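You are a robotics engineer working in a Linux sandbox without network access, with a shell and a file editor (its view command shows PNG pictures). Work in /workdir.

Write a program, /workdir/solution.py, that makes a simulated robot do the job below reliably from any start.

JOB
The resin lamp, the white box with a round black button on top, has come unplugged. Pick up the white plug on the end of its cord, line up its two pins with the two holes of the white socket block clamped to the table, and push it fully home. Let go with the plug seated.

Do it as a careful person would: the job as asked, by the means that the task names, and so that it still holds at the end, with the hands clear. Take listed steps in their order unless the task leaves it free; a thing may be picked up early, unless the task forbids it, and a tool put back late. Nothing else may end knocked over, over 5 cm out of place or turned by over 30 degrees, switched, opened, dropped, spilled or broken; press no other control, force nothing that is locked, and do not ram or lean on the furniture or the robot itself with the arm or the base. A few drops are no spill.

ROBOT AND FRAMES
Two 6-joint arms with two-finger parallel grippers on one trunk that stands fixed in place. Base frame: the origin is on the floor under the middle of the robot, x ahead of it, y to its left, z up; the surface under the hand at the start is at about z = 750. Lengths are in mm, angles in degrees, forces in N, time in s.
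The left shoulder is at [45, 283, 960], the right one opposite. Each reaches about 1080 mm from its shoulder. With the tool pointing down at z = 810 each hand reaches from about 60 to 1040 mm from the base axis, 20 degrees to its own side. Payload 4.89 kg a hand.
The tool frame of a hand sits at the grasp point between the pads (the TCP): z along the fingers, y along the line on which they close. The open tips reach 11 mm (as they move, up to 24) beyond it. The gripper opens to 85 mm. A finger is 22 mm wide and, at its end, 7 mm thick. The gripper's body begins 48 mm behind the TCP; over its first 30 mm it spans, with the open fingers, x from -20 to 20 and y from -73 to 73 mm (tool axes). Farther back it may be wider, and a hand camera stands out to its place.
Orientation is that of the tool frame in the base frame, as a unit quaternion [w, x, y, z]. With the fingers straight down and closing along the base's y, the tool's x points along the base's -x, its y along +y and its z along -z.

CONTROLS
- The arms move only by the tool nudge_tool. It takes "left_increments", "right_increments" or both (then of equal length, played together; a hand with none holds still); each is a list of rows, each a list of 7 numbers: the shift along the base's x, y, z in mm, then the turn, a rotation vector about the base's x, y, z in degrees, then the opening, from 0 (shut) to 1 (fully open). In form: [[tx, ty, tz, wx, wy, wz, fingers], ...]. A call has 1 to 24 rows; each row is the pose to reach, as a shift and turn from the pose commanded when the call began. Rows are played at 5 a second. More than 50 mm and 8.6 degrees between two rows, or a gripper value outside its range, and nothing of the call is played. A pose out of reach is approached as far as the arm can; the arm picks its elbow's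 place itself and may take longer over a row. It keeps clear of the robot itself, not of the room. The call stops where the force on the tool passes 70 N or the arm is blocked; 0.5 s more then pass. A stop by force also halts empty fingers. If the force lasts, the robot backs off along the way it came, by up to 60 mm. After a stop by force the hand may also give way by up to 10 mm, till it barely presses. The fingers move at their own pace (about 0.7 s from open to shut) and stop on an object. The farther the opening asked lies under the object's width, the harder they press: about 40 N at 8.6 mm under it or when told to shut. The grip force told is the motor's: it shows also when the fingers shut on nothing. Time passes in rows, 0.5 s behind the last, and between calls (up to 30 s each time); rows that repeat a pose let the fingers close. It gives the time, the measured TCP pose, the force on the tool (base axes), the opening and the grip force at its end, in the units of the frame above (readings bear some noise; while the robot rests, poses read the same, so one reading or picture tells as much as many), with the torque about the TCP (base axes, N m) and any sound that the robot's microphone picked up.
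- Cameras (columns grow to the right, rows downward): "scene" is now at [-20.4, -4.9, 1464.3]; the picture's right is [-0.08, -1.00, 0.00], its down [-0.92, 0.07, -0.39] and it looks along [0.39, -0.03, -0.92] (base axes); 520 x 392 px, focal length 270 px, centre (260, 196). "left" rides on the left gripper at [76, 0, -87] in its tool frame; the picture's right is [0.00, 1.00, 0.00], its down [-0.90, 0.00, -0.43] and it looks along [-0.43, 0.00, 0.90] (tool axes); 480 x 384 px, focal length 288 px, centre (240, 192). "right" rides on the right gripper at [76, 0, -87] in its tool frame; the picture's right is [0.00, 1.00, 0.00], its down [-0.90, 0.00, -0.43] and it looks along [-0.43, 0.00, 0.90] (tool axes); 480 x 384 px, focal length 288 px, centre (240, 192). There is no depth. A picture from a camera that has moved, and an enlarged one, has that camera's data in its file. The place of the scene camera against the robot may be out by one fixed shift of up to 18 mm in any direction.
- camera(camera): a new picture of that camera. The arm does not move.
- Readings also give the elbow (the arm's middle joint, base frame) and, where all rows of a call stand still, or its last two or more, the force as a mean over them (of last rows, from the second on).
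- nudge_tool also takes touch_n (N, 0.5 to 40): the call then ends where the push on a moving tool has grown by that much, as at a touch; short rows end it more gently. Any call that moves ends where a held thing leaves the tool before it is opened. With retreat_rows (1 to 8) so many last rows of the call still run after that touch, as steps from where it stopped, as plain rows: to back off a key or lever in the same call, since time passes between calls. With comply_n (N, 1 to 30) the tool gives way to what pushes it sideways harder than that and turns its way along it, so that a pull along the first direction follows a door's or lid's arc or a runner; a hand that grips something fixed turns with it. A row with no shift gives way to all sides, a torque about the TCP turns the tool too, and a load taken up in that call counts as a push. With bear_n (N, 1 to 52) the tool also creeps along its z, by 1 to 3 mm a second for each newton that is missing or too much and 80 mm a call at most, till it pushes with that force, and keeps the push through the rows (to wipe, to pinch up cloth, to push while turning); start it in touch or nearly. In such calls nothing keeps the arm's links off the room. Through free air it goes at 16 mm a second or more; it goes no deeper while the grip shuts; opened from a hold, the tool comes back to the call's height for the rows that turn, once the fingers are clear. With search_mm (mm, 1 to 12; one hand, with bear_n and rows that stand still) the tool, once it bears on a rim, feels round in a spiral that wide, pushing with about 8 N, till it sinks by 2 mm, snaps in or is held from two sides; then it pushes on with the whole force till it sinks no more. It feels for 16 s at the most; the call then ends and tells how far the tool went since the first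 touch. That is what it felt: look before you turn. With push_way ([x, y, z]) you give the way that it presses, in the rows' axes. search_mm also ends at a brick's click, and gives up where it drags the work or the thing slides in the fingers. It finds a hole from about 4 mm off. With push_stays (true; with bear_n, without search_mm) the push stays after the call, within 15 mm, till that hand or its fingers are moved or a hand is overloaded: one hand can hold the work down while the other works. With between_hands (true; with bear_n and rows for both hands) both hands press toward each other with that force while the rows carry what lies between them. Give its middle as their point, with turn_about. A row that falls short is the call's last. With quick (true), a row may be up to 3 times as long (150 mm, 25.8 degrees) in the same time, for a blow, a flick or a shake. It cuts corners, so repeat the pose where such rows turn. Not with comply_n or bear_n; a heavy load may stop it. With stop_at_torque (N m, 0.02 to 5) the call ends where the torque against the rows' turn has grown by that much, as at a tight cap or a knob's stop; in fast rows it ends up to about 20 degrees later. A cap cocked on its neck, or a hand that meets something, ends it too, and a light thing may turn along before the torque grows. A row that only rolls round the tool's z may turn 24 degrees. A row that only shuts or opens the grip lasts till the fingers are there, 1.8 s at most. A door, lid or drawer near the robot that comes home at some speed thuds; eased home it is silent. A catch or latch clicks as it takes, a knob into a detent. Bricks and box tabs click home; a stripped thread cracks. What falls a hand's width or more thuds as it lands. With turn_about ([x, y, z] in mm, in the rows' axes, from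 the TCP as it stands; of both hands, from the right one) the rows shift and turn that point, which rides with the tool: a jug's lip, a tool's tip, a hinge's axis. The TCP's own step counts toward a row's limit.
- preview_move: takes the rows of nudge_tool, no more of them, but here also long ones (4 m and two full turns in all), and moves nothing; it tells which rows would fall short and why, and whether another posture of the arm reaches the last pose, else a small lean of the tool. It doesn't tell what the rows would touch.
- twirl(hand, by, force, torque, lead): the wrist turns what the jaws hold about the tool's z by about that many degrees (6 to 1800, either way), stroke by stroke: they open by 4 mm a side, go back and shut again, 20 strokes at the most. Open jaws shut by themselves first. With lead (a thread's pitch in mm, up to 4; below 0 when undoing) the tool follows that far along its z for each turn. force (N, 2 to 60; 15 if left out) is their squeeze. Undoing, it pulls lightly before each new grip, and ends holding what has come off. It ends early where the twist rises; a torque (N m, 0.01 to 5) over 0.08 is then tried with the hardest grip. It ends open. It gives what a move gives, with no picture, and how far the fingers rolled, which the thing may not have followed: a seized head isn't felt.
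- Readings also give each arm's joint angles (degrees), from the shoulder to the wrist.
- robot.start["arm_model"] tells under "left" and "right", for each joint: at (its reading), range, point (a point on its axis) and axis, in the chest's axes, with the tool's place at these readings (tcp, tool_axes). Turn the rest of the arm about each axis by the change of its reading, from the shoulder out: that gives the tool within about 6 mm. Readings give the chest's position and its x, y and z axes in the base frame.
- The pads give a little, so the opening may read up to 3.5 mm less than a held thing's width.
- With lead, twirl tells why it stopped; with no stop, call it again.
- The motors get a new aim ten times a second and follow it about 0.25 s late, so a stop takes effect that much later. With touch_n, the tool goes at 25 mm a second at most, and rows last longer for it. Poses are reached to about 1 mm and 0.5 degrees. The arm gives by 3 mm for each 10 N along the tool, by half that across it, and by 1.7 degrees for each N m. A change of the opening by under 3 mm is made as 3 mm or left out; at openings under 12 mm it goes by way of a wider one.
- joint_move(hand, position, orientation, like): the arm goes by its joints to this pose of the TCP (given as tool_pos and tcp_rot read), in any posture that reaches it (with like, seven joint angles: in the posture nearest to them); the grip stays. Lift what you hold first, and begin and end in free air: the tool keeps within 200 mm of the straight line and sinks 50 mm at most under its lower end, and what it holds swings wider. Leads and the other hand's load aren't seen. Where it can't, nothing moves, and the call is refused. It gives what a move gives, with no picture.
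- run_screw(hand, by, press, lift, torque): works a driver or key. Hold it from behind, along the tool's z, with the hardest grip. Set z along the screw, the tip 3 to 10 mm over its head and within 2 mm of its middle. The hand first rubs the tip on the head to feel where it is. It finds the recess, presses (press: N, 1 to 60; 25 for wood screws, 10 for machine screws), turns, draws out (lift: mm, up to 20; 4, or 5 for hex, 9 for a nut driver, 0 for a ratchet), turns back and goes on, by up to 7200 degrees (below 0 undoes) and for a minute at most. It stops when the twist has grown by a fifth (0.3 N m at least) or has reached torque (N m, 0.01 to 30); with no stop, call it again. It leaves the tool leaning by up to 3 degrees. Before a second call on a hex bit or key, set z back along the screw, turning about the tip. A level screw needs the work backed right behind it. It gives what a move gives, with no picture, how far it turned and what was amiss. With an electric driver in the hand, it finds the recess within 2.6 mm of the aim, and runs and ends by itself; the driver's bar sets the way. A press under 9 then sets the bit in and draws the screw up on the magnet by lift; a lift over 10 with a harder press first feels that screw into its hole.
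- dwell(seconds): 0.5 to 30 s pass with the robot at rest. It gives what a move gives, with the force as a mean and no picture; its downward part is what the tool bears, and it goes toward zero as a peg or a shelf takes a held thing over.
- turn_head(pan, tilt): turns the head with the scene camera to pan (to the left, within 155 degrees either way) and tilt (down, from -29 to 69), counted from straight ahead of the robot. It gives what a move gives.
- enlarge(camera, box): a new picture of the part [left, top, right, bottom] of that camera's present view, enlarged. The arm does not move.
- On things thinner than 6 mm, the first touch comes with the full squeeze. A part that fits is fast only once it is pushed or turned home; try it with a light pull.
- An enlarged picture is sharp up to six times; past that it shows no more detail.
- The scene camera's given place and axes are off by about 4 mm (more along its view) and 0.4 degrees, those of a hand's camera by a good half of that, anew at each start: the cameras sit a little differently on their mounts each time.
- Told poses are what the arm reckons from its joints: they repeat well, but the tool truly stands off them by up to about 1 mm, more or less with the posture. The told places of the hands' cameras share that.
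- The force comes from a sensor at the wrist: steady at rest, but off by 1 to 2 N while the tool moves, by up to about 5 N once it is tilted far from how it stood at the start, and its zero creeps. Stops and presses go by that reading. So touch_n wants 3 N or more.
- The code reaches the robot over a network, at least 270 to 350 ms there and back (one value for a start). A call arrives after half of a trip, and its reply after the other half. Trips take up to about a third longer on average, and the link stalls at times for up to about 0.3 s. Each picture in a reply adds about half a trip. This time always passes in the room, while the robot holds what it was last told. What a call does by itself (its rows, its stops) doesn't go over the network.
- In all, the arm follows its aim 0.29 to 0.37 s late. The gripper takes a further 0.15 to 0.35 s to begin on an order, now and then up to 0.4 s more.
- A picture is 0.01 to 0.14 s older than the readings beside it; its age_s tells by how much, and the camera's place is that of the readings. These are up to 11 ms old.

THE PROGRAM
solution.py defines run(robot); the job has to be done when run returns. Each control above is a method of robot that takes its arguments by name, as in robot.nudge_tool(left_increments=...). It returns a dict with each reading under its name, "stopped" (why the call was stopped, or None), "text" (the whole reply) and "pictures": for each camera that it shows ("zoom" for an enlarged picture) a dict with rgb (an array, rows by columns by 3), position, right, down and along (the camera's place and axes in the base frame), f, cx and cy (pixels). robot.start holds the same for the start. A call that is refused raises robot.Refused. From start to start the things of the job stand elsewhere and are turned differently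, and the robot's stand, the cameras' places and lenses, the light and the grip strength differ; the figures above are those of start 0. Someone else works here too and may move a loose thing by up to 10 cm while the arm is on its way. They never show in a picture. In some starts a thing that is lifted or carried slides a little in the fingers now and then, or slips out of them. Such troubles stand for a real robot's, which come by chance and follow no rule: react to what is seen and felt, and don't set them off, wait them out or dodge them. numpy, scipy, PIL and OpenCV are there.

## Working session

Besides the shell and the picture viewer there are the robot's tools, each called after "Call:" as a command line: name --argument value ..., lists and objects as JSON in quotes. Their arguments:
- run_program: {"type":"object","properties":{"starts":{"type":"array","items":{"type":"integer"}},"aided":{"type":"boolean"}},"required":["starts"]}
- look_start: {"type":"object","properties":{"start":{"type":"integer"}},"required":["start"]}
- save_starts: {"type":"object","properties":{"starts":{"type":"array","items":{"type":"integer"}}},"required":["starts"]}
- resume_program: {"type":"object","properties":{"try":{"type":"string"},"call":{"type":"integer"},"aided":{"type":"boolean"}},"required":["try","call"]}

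Start 0 reads:
clock: 0.0
left_tool_pos: [553.2, 231.4, 1074.2]
left_tcp_rot: [0.001, 0.0, 1.0, 0.0]
left_ft_force: [0.0, 0.0, 0.0]
left_wrist_torque: [0.0, 0.0, 0.0]
left_gripper_width: 85.1
left_gripper_force: 0.0
left_joint angles: [6.2, 3.3, 0.0, 96.8, 100.1, 90.0, 6.2]
left_elbow: [83.0, 410.1, 1383.9]
right_tool_pos: [578.9, -251.0, 1075.6]
right_tcp_rot: [0.0, 0.0, 1.0, 0.0]
right_ft_force: [0.0, 0.0, 0.0]
right_wrist_torque: [0.0, 0.0, 0.0]
right_gripper_width: 85.1
right_gripper_force: 0.2
right_joint angles: [3.8, 5.7, 0.0, 93.9, 99.6, 90.0, 3.8]
right_elbow: [102.0, -410.0, 1382.7]
chest position: [-0.0, -0.1, 960.0]
chest axes: [[1.0, 0.0, 0.0], [0.0, 1.0, 0.0], [0.0, 0.0, 1.0]]
head pan, tilt: [-4.3, 67.0]
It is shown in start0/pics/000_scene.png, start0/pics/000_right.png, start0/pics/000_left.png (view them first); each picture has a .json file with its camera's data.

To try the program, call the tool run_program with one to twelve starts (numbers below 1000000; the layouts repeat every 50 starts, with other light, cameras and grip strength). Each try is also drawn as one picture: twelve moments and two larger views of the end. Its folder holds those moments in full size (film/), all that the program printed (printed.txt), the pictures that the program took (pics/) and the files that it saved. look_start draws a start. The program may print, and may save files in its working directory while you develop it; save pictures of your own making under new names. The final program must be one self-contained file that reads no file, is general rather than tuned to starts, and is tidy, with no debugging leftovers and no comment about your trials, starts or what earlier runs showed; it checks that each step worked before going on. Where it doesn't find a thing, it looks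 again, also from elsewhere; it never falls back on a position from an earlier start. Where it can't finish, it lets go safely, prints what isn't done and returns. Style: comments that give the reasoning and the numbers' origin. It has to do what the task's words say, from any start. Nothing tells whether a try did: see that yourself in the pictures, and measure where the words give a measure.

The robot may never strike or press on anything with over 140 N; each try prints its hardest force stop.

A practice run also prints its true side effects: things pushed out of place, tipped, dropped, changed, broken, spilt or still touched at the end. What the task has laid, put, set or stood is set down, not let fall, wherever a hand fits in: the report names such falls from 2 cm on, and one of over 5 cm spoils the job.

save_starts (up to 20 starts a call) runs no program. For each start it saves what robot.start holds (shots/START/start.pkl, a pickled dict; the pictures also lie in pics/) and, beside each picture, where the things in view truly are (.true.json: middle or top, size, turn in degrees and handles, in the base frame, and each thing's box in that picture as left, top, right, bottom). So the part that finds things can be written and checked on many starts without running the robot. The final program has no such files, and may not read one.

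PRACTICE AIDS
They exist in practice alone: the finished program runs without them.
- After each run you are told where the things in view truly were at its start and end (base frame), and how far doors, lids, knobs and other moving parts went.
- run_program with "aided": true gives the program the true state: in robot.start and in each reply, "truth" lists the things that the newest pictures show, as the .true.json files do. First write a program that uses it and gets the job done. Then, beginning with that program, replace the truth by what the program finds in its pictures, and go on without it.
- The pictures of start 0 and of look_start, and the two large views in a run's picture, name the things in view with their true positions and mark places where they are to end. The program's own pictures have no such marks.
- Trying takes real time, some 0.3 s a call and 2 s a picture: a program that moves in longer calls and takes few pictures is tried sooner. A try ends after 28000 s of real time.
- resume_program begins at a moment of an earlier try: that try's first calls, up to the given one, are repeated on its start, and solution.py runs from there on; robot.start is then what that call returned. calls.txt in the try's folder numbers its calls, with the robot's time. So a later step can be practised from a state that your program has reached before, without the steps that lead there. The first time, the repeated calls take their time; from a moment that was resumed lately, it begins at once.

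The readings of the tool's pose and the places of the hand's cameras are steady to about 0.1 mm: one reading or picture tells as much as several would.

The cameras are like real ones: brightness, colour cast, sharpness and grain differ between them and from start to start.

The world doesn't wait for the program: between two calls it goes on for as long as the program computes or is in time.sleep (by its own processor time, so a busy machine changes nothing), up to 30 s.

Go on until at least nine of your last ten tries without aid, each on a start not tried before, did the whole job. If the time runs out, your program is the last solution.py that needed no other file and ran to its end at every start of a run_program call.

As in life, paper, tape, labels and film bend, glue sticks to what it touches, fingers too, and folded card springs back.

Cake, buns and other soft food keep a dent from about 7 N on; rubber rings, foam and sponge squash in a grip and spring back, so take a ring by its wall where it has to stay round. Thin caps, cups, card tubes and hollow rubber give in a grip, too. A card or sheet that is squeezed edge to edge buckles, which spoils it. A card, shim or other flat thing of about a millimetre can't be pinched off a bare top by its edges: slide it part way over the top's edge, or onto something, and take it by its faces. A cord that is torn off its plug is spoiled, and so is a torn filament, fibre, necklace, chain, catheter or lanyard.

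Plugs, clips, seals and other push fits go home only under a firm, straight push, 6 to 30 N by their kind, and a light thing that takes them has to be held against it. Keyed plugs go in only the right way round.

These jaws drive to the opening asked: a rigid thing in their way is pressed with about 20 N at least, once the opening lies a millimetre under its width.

```bash
cd /workdir; ls -laR . | head -50; cat start0/pics/*.json; nproc; free -g; python3 -c "import cv2, numpy, scipy; print(cv2.__version__, numpy.__version__, scipy.__version__)"; pip list 2>/dev/null | head -50
```

```text
.:
total 16
drwxr-xr-x  4 agent agent 4096 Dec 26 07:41 .
drwxr-xr-x 22 root  root  4096 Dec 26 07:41 ..
drwxr-xr-x  2 agent agent 4096 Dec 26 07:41 pics
drwxr-xr-x  3 agent agent 4096 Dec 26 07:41 start0

./pics:
total 8
drwxr-xr-x 2 agent agent 4096 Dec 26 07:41 .
drwxr-xr-x 4 agent agent 4096 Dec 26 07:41 ..

./start0:
total 12
drwxr-xr-x 3 agent agent 4096 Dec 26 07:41 .
drwxr-xr-x 4 agent agent 4096 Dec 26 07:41 ..
drwxr-xr-x 2 agent agent 4096 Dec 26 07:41 pics

./start0/pics:
total 880
drwxr-xr-x 2 agent agent   4096 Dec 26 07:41 .
drwxr-xr-x 3 agent agent   4096 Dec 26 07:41 ..
-rw-r--r-- 1 agent agent    193 Jan  1  1970 000_left.json
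-rw-r--r-- 1 agent agent 253691 Jan  1  1970 000_left.png
-rw-r--r-- 1 agent agent    192 Jan  1  1970 000_right.json
-rw-r--r-- 1 agent agent 295588 Jan  1  1970 000_right.png
-rw-r--r-- 1 agent agent    195 Jan  1  1970 000_scene.json
-rw-r--r-- 1 agent agent 325659 Jan  1  1970 000_scene.png
{"position": [477.1, 232.0, 1159.5], "right": [0.0007, 1.0, -0.002], "down": [0.9027, 0.0002, 0.4301], "along": [0.4301, -0.0021, -0.9027], "f": 287.6, "cx": 240.0, "cy": 192.0, "age_s": 0.049}{"position": [501.9, -250.1, 1162.0], "right": [0.0007, 1.0, -0.0018], "down": [0.9033, 0.0002, 0.429], "along": [0.429, -0.002, -0.9033], "f": 287.6, "cx": 240.0, "cy": 192.0, "age_s": 0.031}{"position": [-20.4, -4.9, 1464.3], "right": [-0.0752, -0.9972, 0.0], "down": [-0.9178, 0.0692, -0.391], "along": [0.3899, -0.0294, -0.9204], "f": 269.9, "cx": 260.0, "cy": 196.0, "age_s": 0.047}2
               total        used        free      shared  buff/cache   available
Mem:               3           0           3           0           0           3
Swap:              0           0           0
4.12.0 2.3.5 1.16.1
```

View /workdir/start0/pics/000_scene.png

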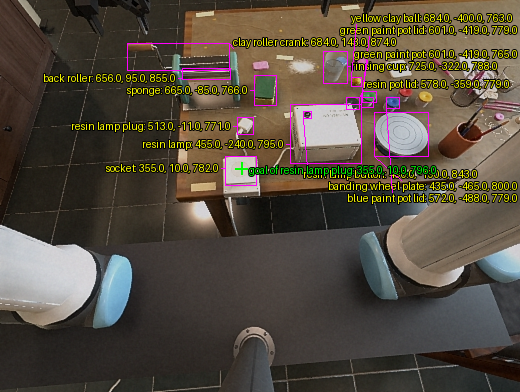

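View /workdir/start0/pics/000_right.png

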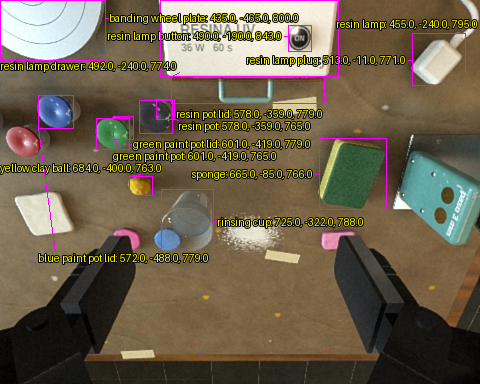

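View /workdir/start0/pics/000_left.png

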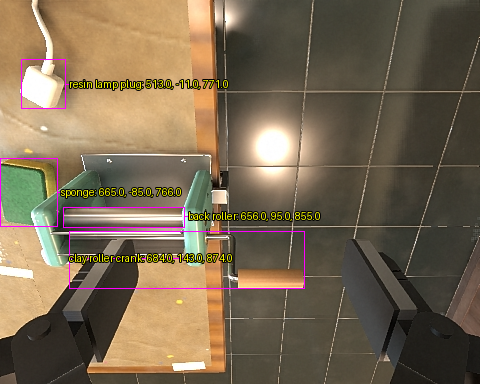

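Call:
save_starts --starts '[0,1,2,3,4,5,6,7,8,9,10,11,12,13,14,15,16,17,18,19]'

```text
shots/0: start.pkl, pics/000_scene.true.json, pics/000_right.true.json, pics/000_left.true.json
shots/1: start.pkl, pics/000_scene.true.json, pics/000_right.true.json, pics/000_left.true.json
shots/2: start.pkl, pics/000_scene.true.json, pics/000_right.true.json, pics/000_left.true.json
shots/3: start.pkl, pics/000_scene.true.json, pics/000_right.true.json, pics/000_left.true.json
shots/4: start.pkl, pics/000_scene.true.json, pics/000_right.true.json, pics/000_left.true.json
shots/5: start.pkl, pics/000_scene.true.json, pics/000_right.true.json, pics/000_left.true.json
shots/6: start.pkl, pics/000_scene.true.json, pics/000_right.true.json, pics/000_left.true.json
shots/7: start.pkl, pics/000_scene.true.json, pics/000_right.true.json, pics/000_left.true.json
shots/8: start.pkl, pics/000_scene.true.json, pics/000_right.true.json, pics/000_left.true.json
shots/9: start.pkl, pics/000_scene.true.json, pics/000_right.true.json, pics/000_left.true.json
shots/10: start.pkl, pics/000_scene.true.json, pics/000_right.true.json, pics/000_left.true.json
shots/11: start.pkl, pics/000_scene.true.json, pics/000_right.true.json, pics/000_left.true.json
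shots/12: start.pkl, pics/000_scene.true.json, pics/000_right.true.json, pics/000_left.true.json
shots/13: start.pkl, pics/000_scene.true.json, pics/000_right.true.json, pics/000_left.true.json
shots/14: start.pkl, pics/000_scene.true.json, pics/000_right.true.json, pics/000_left.true.json
shots/15: start.pkl, pics/000_scene.true.json, pics/000_right.true.json, pics/000_left.true.json
shots/16: start.pkl, pics/000_scene.true.json, pics/000_right.true.json, pics/000_left.true.json
shots/17: start.pkl, pics/000_scene.true.json, pics/000_right.true.json, pics/000_left.true.json
shots/18: start.pkl, pics/000_scene.true.json, pics/000_right.true.json, pics/000_left.true.json
shots/19: start.pkl, pics/000_scene.true.json, pics/000_right.true.json, pics/000_left.true.json
```

Call:
look_start --start 1

```text
clock: 0.0
left_tool_pos: [439.5, 415.9, 1067.8]
left_tcp_rot: [0.0, 0.0, 1.0, 0.0]
left_ft_force: [0.0, 0.0, 0.0]
left_wrist_torque: [0.0, 0.0, 0.0]
left_gripper_width: 85.3
left_gripper_force: 0.0
left_joint angles: [-20.0, -18.3, 0.0, 116.2, 97.9, 90.0, -20.1]
left_elbow: [-62.8, 368.1, 1364.0]
right_tool_pos: [558.6, -46.0, 1047.6]
right_tcp_rot: [0.0, 0.0, 1.0, 0.0]
right_ft_force: [0.0, 0.0, 0.0]
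right_wrist_torque: [0.0, 0.0, 0.0]
right_gripper_width: 85.3
right_gripper_force: 0.1
right_joint angles: [24.5, 17.0, 0.0, 84.3, 101.3, 90.0, 24.4]
right_elbow: [170.1, -361.9, 1366.0]
chest position: [-0.2, -0.0, 960.0]
chest axes: [[1.0, 0.0, 0.0], [0.0, 1.0, 0.0], [0.0, 0.0, 1.0]]
head pan, tilt: [-8.7, 62.3]
pictures: runs/002_start1/pics/000_scene.png, runs/002_start1/pics/000_right.png, runs/002_start1/pics/000_left.png
```

Call:
save_starts --starts '[20,21,22,23,24,25,26,27,28,29]'

```text
shots/20: start.pkl, pics/000_scene.true.json, pics/000_right.true.json, pics/000_left.true.json
shots/21: start.pkl, pics/000_scene.true.json, pics/000_right.true.json, pics/000_left.true.json
shots/22: start.pkl, pics/000_scene.true.json, pics/000_right.true.json, pics/000_left.true.json
shots/23: start.pkl, pics/000_scene.true.json, pics/000_right.true.json, pics/000_left.true.json
shots/24: start.pkl, pics/000_scene.true.json, pics/000_right.true.json, pics/000_left.true.json
shots/25: start.pkl, pics/000_scene.true.json, pics/000_right.true.json, pics/000_left.true.json
shots/26: start.pkl, pics/000_scene.true.json, pics/000_right.true.json, pics/000_left.true.json
shots/27: start.pkl, pics/000_scene.true.json, pics/000_right.true.json, pics/000_left.true.json
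shots/28: start.pkl, pics/000_scene.true.json, pics/000_right.true.json, pics/000_left.true.json
shots/29: start.pkl, pics/000_scene.true.json, pics/000_right.true.json, pics/000_left.true.json
```

```bash
cd /workdir; ls shots/0/pics; cat shots/0/pics/000_scene.true.json; echo; python3 -c "
import pickle
d=pickle.load(open('shots/0/start.pkl','rb'))
for k,v in d.items():
    if k=='pictures':
        for c in v: print(c, {a:(b if a!='rgb' else b.shape) for a,b in v[c].items()})
    else: print(k, repr(v))
"
```

```text
000_left.json
000_left.png
000_left.true.json
000_right.json
000_right.png
000_right.true.json
000_scene.json
000_scene.png
000_scene.true.json
{"time_s": 0.0, "things": [{"name": "resin lamp plug", "centre": [513.0, -11.0, 771.0], "size": [36.0, 40.0, 43.0], "yaw": -123.0, "tilt": 1, "foot_top_z": [750.0, 793.0], "box": [237, 117, 253, 134]}, {"name": "socket", "centre": [355.0, 10.0, 782.0], "size": [84.0, 84.0, 22.0], "yaw": 90.0, "tilt": 0, "foot_top_z": [771.0, 793.0], "box": [225, 156, 256, 185]}, {"name": "clay roller crank", "centre": [684.0, 143.0, 874.0], "handles": [[684.0, 265.0, 930.0]], "moves": "turns", "axis": [0.0, -1.0, 0.0], "pivot": [684.0, 95.0, 855.0], "now": 0.0, "shut_open": [0.0, 360.0], "box": [127, 43, 229, 70]}, {"name": "resin lamp button", "centre": [490.0, -190.0, 843.0], "handles": [[490.0, -190.0, 844.0]], "moves": "slides", "axis": [0.0, 0.0, -1.0], "now": -0.0, "shut_open": [0.0, 2.0], "box": [303, 111, 311, 118]}, {"name": "back roller", "centre": [656.0, 95.0, 855.0], "moves": "turns", "axis": [0.0, 1.0, 0.0], "pivot": [656.0, 95.0, 855.0], "now": 0.0, "shut_open": [0.0, 360.0], "box": [182, 68, 230, 79]}, {"name": "resin lamp", "centre": [455.0, -240.0, 795.0], "size": [170.0, 140.0, 91.0], "yaw": 90.0, "tilt": 0, "foot_top_z":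 [750.0, 841.0], "box": [290, 104, 361, 163]}, {"name": "resin pot lid", "centre": [578.0, -359.0, 779.0], "size": [42.0, 42.0, 5.0], "yaw": 90.0, "tilt": 0, "foot_top_z": [777.0, 782.0], "box": [346, 97, 359, 109]}, {"name": "resin lamp drawer", "centre": [492.0, -240.0, 774.0], "handles": [[555.0, -240.0, 790.0]], "moves": "slides", "axis": [1.0, 0.0, 0.0], "now": 0.0, "shut_open": [0.0, 100.0]}, {"name": "resin pot", "centre": [578.0, -359.0, 765.0], "size": [38.0, 36.0, 31.0], "yaw": 90.0, "tilt": 0, "foot_top_z": [750.0, 781.0]}, {"name": "rinsing cup", "centre": [725.0, -322.0, 788.0], "size": [72.0, 70.0, 75.0], "yaw": 90.0, "tilt": 0, "foot_top_z": [750.0, 825.0], "box": [323, 51, 347, 83]}, {"name": "green paint pot lid", "centre": [601.0, -419.0, 779.0], "size": [42.0, 42.0, 5.0], "yaw": 90.0, "tilt": 0, "foot_top_z": [777.0, 782.0], "box": [362, 91, 376, 102]}, {"name": "green paint pot", "centre": [601.0, -419.0, 765.0], "size": [38.0, 36.0, 31.0], "yaw": 90.0, "tilt": 0, "foot_top_z": [750.0, 781.0], "box": [361, 97, 373, 107]}, {"name": "sponge", "centre": [665.0, -85.0, 766.0], "corners": [[616.0, -107.0, 753.0], [704.0, -122.0, 753.0], [714.0, -63.0, 767.0], [626.0, -48.0, 779.0]], "top_z": 782.0, "box": [254, 75, 276, 105]}, {"name": "yellow clay ball", "centre": [684.0, -400.0, 763.0], "corners": [[671.0, -396.0, 764.0], [681.0, -416.0, 763.0], [698.0, -404.0, 763.0], [689.0, -384.0, 763.0]], "top_z": 775.0, "box": [351, 77, 361, 86]}, {"name": "banding wheel plate", "centre": [435.0, -465.0, 800.0], "handles": [[510.0, -465.0, 802.0]], "moves": "turns", "axis": [0.0, 0.0, 1.0], "pivot": [435.0, -465.0, 750.0], "now": -0.0, "shut_open": [0.0, 360.0], "box": [374, 112, 428, 156]}, {"name": "blue paint pot lid", "centre": [572.0, -488.0, 779.0], "size": [42.0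, 42.0, 5.0], "yaw": 90.0, "tilt": 0, "foot_top_z": [777.0, 782.0], "box": [386, 97, 399, 108]}]}
stopped None
text 'clock: 0.0\nleft_tool_pos: [553.2, 231.4, 1074.2]\nleft_tcp_rot: [0.001, 0.0, 1.0, 0.0]\nleft_ft_force: [0.0, 0.0, 0.0]\nleft_wrist_torque: [0.0, 0.0, 0.0]\nleft_gripper_width: 85.1\nleft_gripper_force: 0.0\nleft_joint angles: [6.2, 3.3, 0.0, 96.8, 100.1, 90.0, 6.2]\nleft_elbow: [83.0, 410.1, 1383.9]\nright_tool_pos: [578.9, -251.0, 1075.6]\nright_tcp_rot: [0.0, 0.0, 1.0, 0.0]\nright_ft_force: [0.0, 0.0, 0.0]\nright_wrist_torque: [0.0, 0.0, 0.0]\nright_gripper_width: 85.1\nright_gripper_force: 0.2\nright_joint angles: [3.8, 5.7, 0.0, 93.9, 99.6, 90.0, 3.8]\nright_elbow: [102.0, -410.0, 1382.7]\nchest position: [-0.0, -0.1, 960.0]\nchest axes: [[1.0, 0.0, 0.0], [0.0, 1.0, 0.0], [0.0, 0.0, 1.0]]\nhead pan, tilt: [-4.3, 67.0]'
clock 0.0
left_tool_pos [553.2, 231.4, 1074.2]
left_tcp_rot [0.001, 0.0, 1.0, 0.0]
left_ft_force [0.0, 0.0, 0.0]
left_wrist_torque [0.0, 0.0, 0.0]
left_gripper_width 85.1
left_gripper_force 0.0
left_joint angles [6.2, 3.3, 0.0, 96.8, 100.1, 90.0, 6.2]
left_elbow [83.0, 410.1, 1383.9]
right_tool_pos [578.9, -251.0, 1075.6]
right_tcp_rot [0.0, 0.0, 1.0, 0.0]
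right_ft_force [0.0, 0.0, 0.0]
right_wrist_torque [0.0, 0.0, 0.0]
right_gripper_width 85.1
right_gripper_force 0.2
right_joint angles [3.8, 5.7, 0.0, 93.9, 99.6, 90.0, 3.8]
right_elbow [102.0, -410.0, 1382.7]
chest position [-0.0, -0.1, 960.0]
chest axes [[1.0, 0.0, 0.0], [0.0, 1.0, 0.0], [0.0, 0.0, 1.0]]
head pan, tilt [-4.3, 67.0]
scene {'position': array([ -20.4,   -4.9, 1464.3]), 'right': array([-0.0752, -0.9972,  0.    ]), 'down': array([-0.9178,  0.0692, -0.391 ]), 'along': array([ 0.3899, -0.0294, -0.9204]), 'f': 269.9, 'cx': 260.0, 'cy': 196.0, 'age_s': 0.047, 'rgb': (392, 520, 3)}
right {'position': array([ 501.9, -250.1, 1162. ]), 'right': array([ 7.0e-04,  1.0e+00, -1.8e-03]), 'down': array([9.033e-01, 2.000e-04, 4.290e-01]), 'along': array([ 0.429 , -0.002 , -0.9033]), 'f': 287.6, 'cx': 240.0, 'cy': 192.0, 'age_s': 0.031, 'rgb': (384, 480, 3)}
left {'position': array([ 477.1,  232. , 1159.5]), 'right': array([ 7.e-04,  1.e+00, -2.e-03]), 'down': array([9.027e-01, 2.000e-04, 4.301e-01]), 'along': array([ 0.4301, -0.0021, -0.9027]), 'f': 287.6, 'cx': 240.0, 'cy': 192.0, 'age_s': 0.049, 'rgb': (384, 480, 3)}
arm_model {'left': {'at': [6.21, 3.28, 0.0, 96.76, 100.09, 90.0, 6.21], 'range': [[-170.0, 170.0], [-95.0, 112.0], [0.0, 0.0], [2.0, 164.0], [-66.0, 273.0], [-170.0, 170.0], [-175.0, 175.0]], 'point': [[60.0, 420.0, 0.0], [45.1, 282.8, 0.0], [45.1, 282.8, 0.0], [83.4, 410.4, 424.3], [467.1, 368.6, 356.0], [453.4, 242.4, 356.0], [552.9, 231.6, 256.1]], 'axis': [[0.0, 0.0, -1.0], [0.1082, 0.9941, 0.0], [0.0, 0.0, 0.0], [0.1082, 0.9941, 0.0], [-0.1082, -0.9941, 0.0], [0.9941, -0.1082, 0.001], [-0.001, 0.0001, 1.0]], 'slides': [False, False, False, False, False, False, False], 'tcp': [553.1, 231.5, 114.1], 'tool_axes': [[-1.0, 0.0, -0.001], [0.0, 1.0, -0.0001],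 [0.001, -0.0001, -1.0]]}, 'right': {'at': [3.84, 5.73, 0.0, 93.86, 99.58, 90.0, 3.84], 'range': [[-170.0, 170.0], [-95.0, 112.0], [0.0, 0.0], [2.0, 164.0], [-66.0, 273.0], [-170.0, 170.0], [-175.0, 175.0]], 'point': [[60.0, -420.0, 0.0], [50.8, -282.3, 0.0], [50.8, -282.3, 0.0], [101.9, -410.2, 422.9], [487.5, -384.3, 357.6], [479.0, -257.6, 357.6], [578.8, -250.9, 257.6]], 'axis': [[0.0, 0.0, 1.0], [-0.067, 0.9978, 0.0], [0.0, 0.0, 0.0], [-0.067, 0.9978, 0.0], [0.067, -0.9978, 0.0], [-0.9978, -0.067, 0.0001], [-0.0001, 0.0, -1.0]], 'slides': [False, False, False, False, False, False, False], 'tcp': [578.8, -250.9, 115.6], 'tool_axes': [[-1.0, -0.0001, 0.0001], [-0.0001, 1.0, 0.0], [-0.0001, 0.0, -1.0]]}}
```

View /workdir/runs/002_start1/pics/000_scene.png

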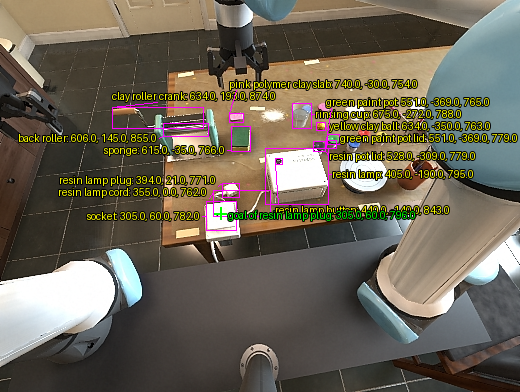

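```bash
cd /workdir; cat > tab.py <<'E'
import json,pickle,numpy as np
for s in range(30):
    d=pickle.load(open(f'shots/{s}/start.pkl','rb'))
    T={}
    for c in ['scene','left','right']:
        for t in json.load(open(f'shots/{s}/pics/000_{c}.true.json'))['things']: T.setdefault(t['name'],t)
    p=T.get('resin lamp plug');k=T.get('socket');l=T.get('resin lamp')
    f=lambda t:(t['centre'],t.get('size'),t.get('yaw'),t.get('tilt'),t.get('foot_top_z')) if t else None
    print(s,f(p),f(k),l and l['centre'], l and l['yaw'],d['left_tool_pos'],d['right_tool_pos'],d['head pan, tilt'])
    if 'resin lamp cord' in T: print('     ',T['resin lamp cord'])
E
python3 tab.py
cat > mont.py <<'E'
import json,pickle,numpy as np,cv2
ims=[]
for s in range(30):
    d=pickle.load(open(f'shots/{s}/start.pkl','rb'))
    T={t['name']:t for t in json.load(open(f'shots/{s}/pics/000_scene.true.json'))['things']}
    im=d['pictures']['scene']['rgb']
    b=T['socket']['box'] if 'socket' in T else [240,160,270,190]
    cx=(b[0]+b[2])//2+25; cy=(b[1]+b[3])//2-25
    c=cv2.getRectSubPix(im,(160,140),(cx,cy))
    c=cv2.resize(c,None,fx=2,fy=2,interpolation=cv2.INTER_CUBIC)
    cv2.putText(c,str(s),(5,20),0,0.7,(255,255,0),2)
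    ims.append(c)
for k in range(2):
    M=np.vstack([np.hstack(ims[k*15+r*5:k*15+r*5+5]) for r in range(3)])
    cv2.imwrite(f'pics/m{k}.png',M[:,:,::-1])
E
python3 mont.py
```

```text
0 ([513.0, -11.0, 771.0], [36.0, 40.0, 43.0], -123.0, 1, [750.0, 793.0]) ([355.0, 10.0, 782.0], [84.0, 84.0, 22.0], 90.0, 0, [771.0, 793.0]) [455.0, -240.0, 795.0] 90.0 [553.2, 231.4, 1074.2] [578.9, -251.0, 1075.6] [-4.3, 67.0]
1 ([394.0, 21.0, 771.0], [36.0, 40.0, 43.0], -157.0, 2, [749.0, 794.0]) ([305.0, 60.0, 782.0], [84.0, 84.0, 22.0], 90.0, 0, [771.0, 793.0]) [405.0, -190.0, 795.0] 90.0 [439.5, 415.9, 1067.8] [558.6, -46.0, 1047.6] [-8.7, 62.3]
      {'name': 'resin lamp cord', 'centre': [355.0, 0.0, 762.0], 'corners': [[378.0, 77.0, 783.0], [375.0, -102.0, 770.0], [375.0, -102.0, 770.0], [383.0, 77.0, 770.0]], 'top_z': 792.0, 'box': [213, 190, 270, 216]}
2 ([402.0, -93.0, 771.0], [36.0, 40.0, 43.0], -135.0, 1, [750.0, 793.0]) ([255.0, 10.0, 782.0], [84.0, 84.0, 22.0], 90.0, 0, [771.0, 793.0]) [355.0, -240.0, 795.0] 90.0 [542.8, 128.5, 1082.0] [587.4, -305.3, 1103.1] [10.9, 65.0]
3 ([303.0, -17.0, 771.0], [36.0, 40.0, 43.0], -17.0, 5, [748.0, 794.0]) ([305.0, 60.0, 782.0], [84.0, 84.0, 22.0], 90.0, 0, [771.0, 793.0]) [405.0, -190.0, 795.0] 90.0 [638.1, 360.5, 1103.3] [577.1, -209.4, 1093.5] [16.2, 68.8]
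      {'name': 'resin lamp cord', 'centre': [339.0, -80.0, 803.0], 'corners': [[286.0, -101.0, 817.0], [375.0, -102.0, 770.0], [387.0, -56.0, 764.0], [294.0, -47.0, 780.0]], 'top_z': 844.0, 'box': [299, 172, 323, 197]}
4 ([418.0, 38.0, 772.0], [36.0, 40.0, 43.0], 172.0, 47, [742.0, 802.0]) ([355.0, 110.0, 782.0], [84.0, 84.0, 22.0], 90.0, 0, [771.0, 793.0]) [455.0, -140.0, 795.0] 90.0 [436.5, 540.7, 1096.7] [560.2, 20.4, 1025.4] [12.2, 61.2]
      {'name': 'resin lamp cord', 'centre': [403.0, 43.0, 765.0], 'corners': [[374.0, 71.0, 750.0], [425.0, -52.0, 770.0], [429.0, -47.0, 767.0], [430.0, 104.0, 778.0]], 'top_z': 800.0, 'box': [264, 179, 303, 202]}
5 ([358.0, 28.0, 768.0], [36.0, 40.0, 43.0], -91.0, 35, [739.0, 797.0]) ([305.0, 110.0, 782.0], [84.0, 84.0, 22.0], 90.0, 0, [771.0, 793.0]) [405.0, -140.0, 795.0] 90.0 [529.5, 414.3, 1056.2] [553.0, -92.2, 1031.8] [32.7, 63.5]
      {'name': 'resin lamp cord', 'centre': [313.0, -3.0, 779.0], 'corners': [[252.0, -1.0, 798.0], [375.0, -52.0, 770.0], [386.0, -23.0, 758.0], [271.0, 32.0, 759.0]], 'top_z': 810.0, 'box': [319, 212, 363, 243]}
6 ([523.0, -87.0, 771.0], [36.0, 40.0, 43.0], -113.0, 0, [750.0, 793.0]) ([255.0, 110.0, 782.0], [84.0, 84.0, 22.0], 90.0, 0, [771.0, 793.0]) [355.0, -140.0, 795.0] 90.0 [550.5, 261.6, 1005.7] [513.9, -216.8, 1042.9] [-12.2, 55.6]
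7 ([417.0, -50.0, 771.0], [36.0, 40.0, 43.0], 41.0, 18, [744.0, 797.0]) ([305.0, 10.0, 782.0], [84.0, 84.0, 22.0], 90.0, 0, [771.0, 793.0]) None None [570.7, 177.7, 1070.9] [610.8, -367.9, 1010.8] [5.4, 62.9]
8 ([393.0, 71.0, 771.0], [36.0, 40.0, 43.0], 170.0, 2, [749.0, 794.0]) ([305.0, 110.0, 782.0], [84.0, 84.0, 22.0], 90.0, 0, [771.0, 793.0]) [405.0, -140.0, 795.0] 90.0 [440.0, 546.3, 1018.6] [560.1, 25.7, 1057.2] [10.4, 62.0]
      {'name': 'resin lamp cord', 'centre': [359.0, 49.0, 761.0], 'corners': [[321.0, 14.0, 758.0], [375.0, -52.0, 770.0], [405.0, 125.0, 779.0], [330.0, 76.0, 750.0]], 'top_z': 792.0, 'box': [251, 178, 302, 211]}
9 ([544.0, -137.0, 771.0], [36.0, 40.0, 43.0], 2.0, 3, [749.0, 794.0]) ([305.0, 60.0, 782.0], [84.0, 84.0, 22.0], 90.0, 0, [771.0, 793.0]) [405.0, -190.0, 795.0] 90.0 [540.1, 149.8, 1033.6] [619.2, -287.8, 1095.1] [3.0, 55.2]
10 ([533.0, 42.0, 771.0], [36.0, 40.0, 43.0], -165.0, 0, [750.0, 793.0]) ([305.0, 60.0, 782.0], [84.0, 84.0, 22.0], 90.0, 0, [771.0, 793.0]) [405.0, -190.0, 795.0] 90.0 [529.2, 334.3, 1056.4] [550.5, -107.4, 1105.5] [7.0, 47.9]
      {'name': 'resin lamp cord', 'centre': [449.0, 21.0, 762.0], 'corners': [[375.0, -102.0, 770.0], [375.0, -102.0, 770.0], [525.0, 82.0, 791.0], [508.0, 105.0, 776.0]], 'top_z': 792.0, 'box': [248, 212, 296, 252]}
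11 ([395.0, 39.0, 771.0], [36.0, 40.0, 43.0], 173.0, 0, [750.0, 793.0]) ([255.0, 10.0, 782.0], [84.0, 84.0, 22.0], 90.0, 0, [771.0, 793.0]) [355.0, -240.0, 795.0] 90.0 [558.2, 237.0, 1086.1] [584.5, -251.9, 1012.1] [31.2, 63.1]
12 ([443.0, 72.0, 772.0], [36.0, 40.0, 43.0], -103.0, 3, [749.0, 795.0]) ([355.0, 110.0, 782.0], [84.0, 84.0, 22.0], 90.0, 0, [771.0, 793.0]) [455.0, -140.0, 795.0] 90.0 [417.9, 513.4, 1111.7] [560.5, 12.9, 1092.3] [-4.9, 50.2]
      {'name': 'resin lamp cord', 'centre': [406.0, 43.0, 762.0], 'corners': [[425.0, -52.0, 770.0], [425.0, -52.0, 770.0], [441.0, 101.0, 774.0], [374.0, 71.0, 750.0]], 'top_z': 795.0, 'box': [210, 229, 261, 258]}
13 ([325.0, 65.0, 771.0], [36.0, 40.0, 43.0], 17.0, 4, [749.0, 794.0]) ([255.0, 60.0, 782.0], [84.0, 84.0, 22.0], 90.0, 0, [771.0, 793.0]) [355.0, -190.0, 795.0] 90.0 [490.8, 401.8, 1030.2] [553.5, -63.3, 1106.0] [42.0, 63.8]
      {'name': 'resin lamp cord', 'centre': [307.0, -11.0, 761.0], 'corners': [[325.0, -102.0, 770.0], [325.0, -102.0, 770.0], [336.0, 40.0, 758.0], [274.0, 22.0, 750.0]], 'top_z': 792.0, 'box': [330, 216, 373, 247]}
14 ([443.0, -29.0, 771.0], [36.0, 40.0, 43.0], 178.0, 2, [749.0, 794.0]) ([355.0, 10.0, 782.0], [84.0, 84.0, 22.0], 90.0, 0, [771.0, 793.0]) [455.0, -240.0, 795.0] 90.0 [689.1, 388.7, 1069.3] [542.7, -141.5, 1041.9] [5.4, 67.8]
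      {'name': 'resin lamp cord', 'centre': [408.0, -50.0, 761.0], 'corners': [[371.0, -86.0, 758.0], [425.0, -152.0, 770.0], [450.0, 27.0, 780.0], [380.0, -24.0, 750.0]], 'top_z': 792.0, 'box': [268, 140, 327, 174]}
15 ([496.0, -11.0, 771.0], [36.0, 40.0, 43.0], -83.0, 1, [750.0, 793.0]) ([305.0, 60.0, 782.0], [84.0, 84.0, 22.0], 90.0, 0, [771.0, 793.0]) [405.0, -190.0, 795.0] 90.0 [489.6, 272.3, 1082.8] [528.3, -186.4, 1089.2] [-17.3, 62.6]
      {'name': 'resin lamp cord', 'centre': [408.0, -10.0, 776.0], 'corners': [[375.0, -102.0, 770.0], [375.0, -102.0, 770.0], [467.0, -15.0, 783.0], [391.0, 50.0, 785.0]], 'top_z': 814.0, 'box': [196, 171, 247, 198]}
16 ([491.0, -6.0, 770.0], [36.0, 40.0, 43.0], 80.0, 19, [744.0, 797.0]) ([305.0, 110.0, 782.0], [84.0, 84.0, 22.0], 90.0, 0, [771.0, 793.0]) [405.0, -140.0, 795.0] 90.0 [515.1, 306.1, 1087.9] [544.8, -131.4, 1004.0] [0.6, 64.1]
      {'name': 'resin lamp cord', 'centre': [479.0, 10.0, 762.0], 'corners': [[375.0, -52.0, 770.0], [375.0, -52.0, 770.0], [561.0, -10.0, 773.0], [539.0, 36.0, 767.0]], 'top_z': 777.0, 'box': [246, 125, 279, 177]}
17 ([583.0, -189.0, 771.0], [36.0, 40.0, 43.0], 159.0, 0, [750.0, 793.0]) ([355.0, 10.0, 782.0], [84.0, 84.0, 22.0], 90.0, 0, [771.0, 793.0]) [455.0, -240.0, 795.0] 90.0 [547.0, 121.8, 1032.4] [523.0, -337.2, 1099.8] [-28.9, 61.5]
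      {'name': 'resin lamp cord', 'centre': [535.0, -104.0, 765.0], 'corners': [[425.0, -152.0, 770.0], [593.0, -160.0, 783.0], [610.0, -89.0, 772.0], [467.0, -98.0, 753.0]], 'top_z': 794.0, 'box': [195, 149, 229, 187]}
18 ([338.0, 174.0, 771.0], [36.0, 40.0, 43.0], -100.0, 0, [750.0, 793.0]) ([255.0, 110.0, 782.0], [84.0, 84.0, 22.0], 90.0, 0, [771.0, 793.0]) [355.0, -140.0, 795.0] 90.0 [549.8, 525.8, 1070.1] [556.3, -28.9, 1091.7] [42.9, 56.0]
      {'name': 'resin lamp cord', 'centre': [291.0, 76.0, 784.0], 'corners': [[262.0, 167.0, 797.0], [325.0, -52.0, 770.0], [329.0, -47.0, 767.0], [308.0, 179.0, 783.0]], 'top_z': 798.0, 'box': [288, 228, 350, 270]}
19 ([498.0, 34.0, 767.0], [36.0, 40.0, 43.0], 120.0, 41, [737.0, 796.0]) ([305.0, 110.0, 782.0], [84.0, 84.0, 22.0], 90.0, 0, [771.0, 793.0]) [405.0, -140.0, 795.0] 90.0 [659.8, 355.8, 1007.1] [556.1, -71.1, 1012.5] [20.1, 65.4]
      {'name': 'resin lamp cord', 'centre': [461.0, 46.0, 759.0], 'corners': [[375.0, -52.0, 770.0], [375.0, -52.0, 770.0], [551.0, 68.0, 753.0], [532.0, 92.0, 763.0]], 'top_z': 770.0, 'box': [284, 142, 314, 187]}
20 ([468.0, -1.0, 771.0], [36.0, 40.0, 43.0], -72.0, 2, [749.0, 794.0]) ([305.0, 10.0, 782.0], [84.0, 84.0, 22.0], 90.0, 0, [771.0, 793.0]) [405.0, -240.0, 795.0] 90.0 [525.0, 293.2, 1105.2] [647.6, -268.5, 1090.4] [-6.4, 66.9]
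21 ([496.0, 10.0, 771.0], [36.0, 40.0, 43.0], -13.0, 0, [750.0, 793.0]) ([305.0, 60.0, 782.0], [84.0, 84.0, 22.0], 90.0, 0, [771.0, 793.0]) [405.0, -190.0, 795.0] 90.0 [542.5, 318.8, 1003.4] [529.1, -185.5, 1076.7] [-6.3, 68.8]
      {'name': 'resin lamp cord', 'centre': [417.0, -35.0, 763.0], 'corners': [[370.0, -6.0, 757.0], [375.0, -102.0, 770.0], [489.0, -19.0, 783.0], [408.0, 12.0, 755.0]], 'top_z': 793.0, 'box': [241, 131, 274, 164]}
22 ([438.0, 69.0, 771.0], [36.0, 40.0, 43.0], -116.0, 2, [749.0, 794.0]) ([305.0, 60.0, 782.0], [84.0, 84.0, 22.0], 90.0, 0, [771.0, 793.0]) [405.0, -190.0, 795.0] 90.0 [517.0, 410.5, 1013.8] [552.3, -98.3, 1113.1] [36.1, 68.8]
      {'name': 'resin lamp cord', 'centre': [357.0, 1.0, 764.0], 'corners': [[321.0, -36.0, 761.0], [375.0, -102.0, 770.0], [411.0, 82.0, 783.0], [388.0, 88.0, 789.0]], 'top_z': 791.0, 'box': [325, 161, 373, 204]}
23 ([488.0, -54.0, 771.0], [36.0, 40.0, 43.0], -131.0, 2, [749.0, 794.0]) ([355.0, 10.0, 782.0], [84.0, 84.0, 22.0], 90.0, 0, [771.0, 793.0]) [455.0, -240.0, 795.0] 90.0 [514.9, 221.7, 1061.6] [531.4, -307.4, 1073.0] [12.2, 60.5]
24 ([489.0, -165.0, 770.0], [36.0, 40.0, 43.0], -34.0, 22, [743.0, 798.0]) ([255.0, 60.0, 782.0], [84.0, 84.0, 22.0], 90.0, 0, [771.0, 793.0]) None None [539.6, 142.8, 1046.0] [583.9, -302.6, 1007.7] [-8.4, 63.3]
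25 ([577.0, 98.0, 771.0], [36.0, 40.0, 43.0], 71.0, 2, [749.0, 794.0]) ([355.0, 60.0, 782.0], [84.0, 84.0, 22.0], 90.0, 0, [771.0, 793.0]) [455.0, -190.0, 795.0] 90.0 [605.4, 333.6, 1070.3] [544.6, -131.8, 1099.9] [34.8, 62.6]
      {'name': 'resin lamp cord', 'centre': [538.0, -6.0, 764.0], 'corners': [[425.0, -102.0, 770.0], [425.0, -102.0, 770.0], [627.0, 66.0, 785.0], [605.0, 88.0, 781.0]], 'top_z': 790.0, 'box': [334, 151, 359, 212]}
26 ([322.0, 142.0, 771.0], [36.0, 40.0, 43.0], 48.0, 0, [750.0, 793.0]) ([305.0, 60.0, 782.0], [84.0, 84.0, 22.0], 90.0, 0, [771.0, 793.0]) [405.0, -190.0, 795.0] 90.0 [613.7, 474.1, 1075.3] [560.4, -24.4, 1076.0] [23.8, 63.7]
      {'name': 'resin lamp cord', 'centre': [350.0, 7.0, 763.0], 'corners': [[344.0, 121.0, 783.0], [375.0, -102.0, 770.0], [379.0, -97.0, 767.0], [344.0, 121.0, 783.0]], 'top_z': 790.0, 'box': [280, 179, 353, 212]}
27 ([393.0, 71.0, 771.0], [36.0, 40.0, 43.0], -158.0, 2, [749.0, 794.0]) ([305.0, 110.0, 782.0], [84.0, 84.0, 22.0], 90.0, 0, [771.0, 793.0]) [405.0, -140.0, 795.0] 90.0 [551.8, 574.1, 1053.9] [560.7, 12.8, 1082.2] [13.7, 59.0]
      {'name': 'resin lamp cord', 'centre': [355.0, 50.0, 762.0], 'corners': [[379.0, 127.0, 783.0], [375.0, -52.0, 770.0], [375.0, -52.0, 770.0], [384.0, 127.0, 770.0]], 'top_z': 792.0, 'box': [258, 199, 310, 228]}
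28 ([451.0, 72.0, 771.0], [36.0, 40.0, 43.0], -157.0, 1, [750.0, 793.0]) ([305.0, 60.0, 782.0], [84.0, 84.0, 22.0], 90.0, 0, [771.0, 793.0]) [405.0, -190.0, 795.0] 90.0 [583.6, 380.8, 1062.1] [549.1, -114.0, 1112.7] [32.7, 66.3]
      {'name': 'resin lamp cord', 'centre': [399.0, 35.0, 762.0], 'corners': [[375.0, -102.0, 770.0], [375.0, -102.0, 770.0], [433.0, 124.0, 791.0], [416.0, 132.0, 771.0]], 'top_z': 792.0, 'box': [317, 152, 387, 211]}
29 ([523.0, -122.0, 771.0], [36.0, 40.0, 43.0], -13.0, 5, [748.0, 794.0]) ([305.0, 60.0, 782.0], [84.0, 84.0, 22.0], 90.0, 0, [771.0, 793.0]) None None [617.2, 150.8, 1040.5] [646.6, -332.9, 1093.2] [-5.7, 58.8]
```

View /workdir/pics/m0.png

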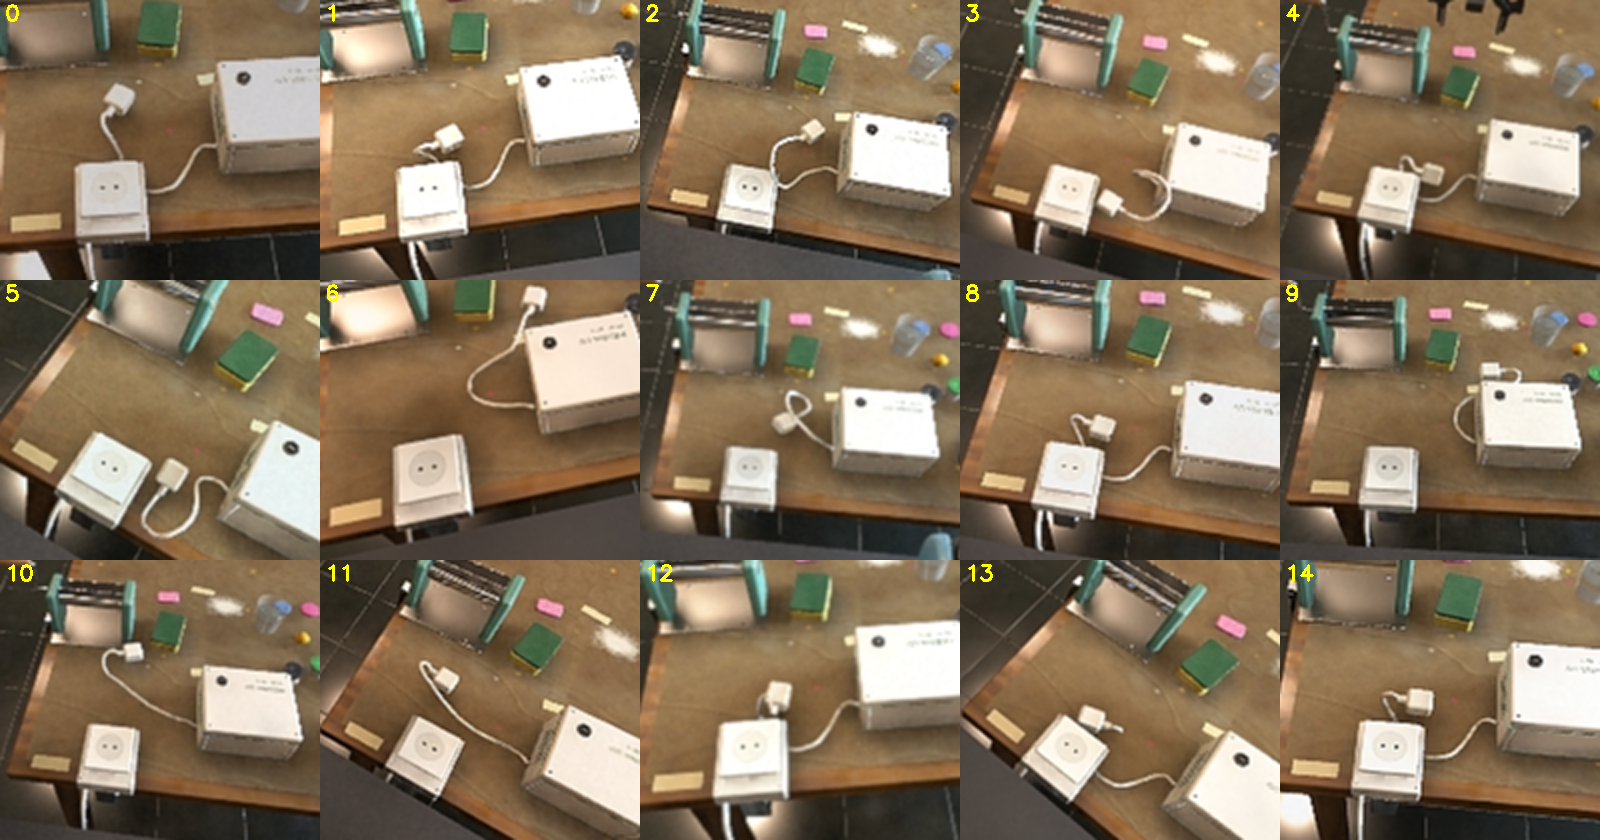

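View /workdir/pics/m1.png

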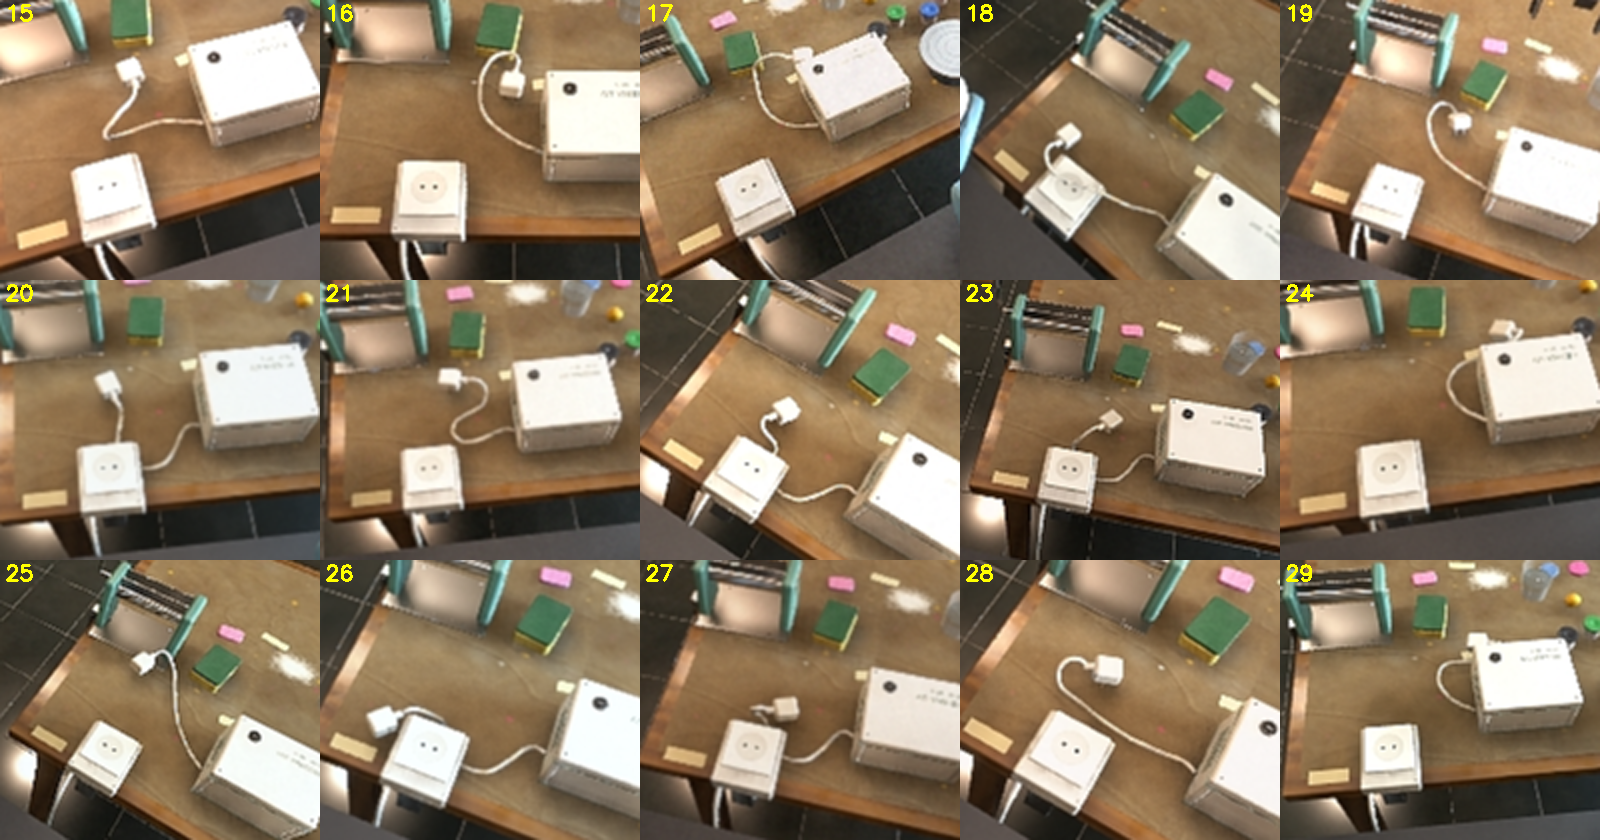

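```bash
cd /workdir; cat > solution.py <<'E'
import numpy as np, pickle
from scipy.spatial.transform import Rotation as Rot
def q2R(q): return Rot.from_quat([q[1],q[2],q[3],q[0]]).as_matrix()
DOWN=np.array([[-1,0,0],[0,1,0],[0,0,-1.]])
def Rz(a): return Rot.from_euler('z',a,degrees=True).as_matrix()
def run(robot):
    st=robot.start
    print(st['truth'])
    T={t['name']:t for t in st['truth']} if isinstance(st['truth'],list) else None
    cur={h:(np.array(st[h+'_tool_pos']),q2R(st[h+'_tcp_rot'])) for h in('left','right')}
    log=[]
    def go(h,p,R,g=1):
        p0,R0=cur[h]
        d=np.array(p)-p0; w=Rot.from_matrix(R@R0.T).as_rotvec(degrees=True)
        n=int(max(np.linalg.norm(d)/45,np.linalg.norm(w)/8,1))+1
        rows=[[*(d*i/n),*(w*i/n),g] for i in range(1,n+1)]
        r=robot.nudge_tool(**{h+'_increments':rows})
        cur[h]=(np.array(p,float),R)
        print(r['text']); print(list(r['pictures']))
        log.append(r)
        return r
    P=np.array(T['resin lamp plug']['centre']); S=np.array(T['socket']['centre'])
    go('left',[P[0],P[1]+0,900],DOWN)
    r=robot.camera(camera='left'); print(r['text']); log.append(r)
    r=robot.enlarge(camera='left',box=[160,128,320,256]); print(r['text']); log.append(r)
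    go('left',[P[0],P[1]+0,840],DOWN)
    r=robot.enlarge(camera='left',box=[160,128,320,256]); log.append(r)
    go('left',[S[0],S[1]+0,840],DOWN)
    r=robot.enlarge(camera='left',box=[160,128,320,256]); log.append(r)
    go('left',[P[0],P[1]+0,900],DOWN)
    R=Rot.from_euler('y',-40,degrees=True).as_matrix()@DOWN
    go('left',[P[0]-40,P[1],860],R)
    r=robot.enlarge(camera='left',box=[160,128,320,256]); log.append(r)
    r=robot.enlarge(camera='scene',box=[200,100,300,200]); log.append(r)
    pickle.dump(log,open('log.pkl','wb'))
E
```

```text
(no output)
```

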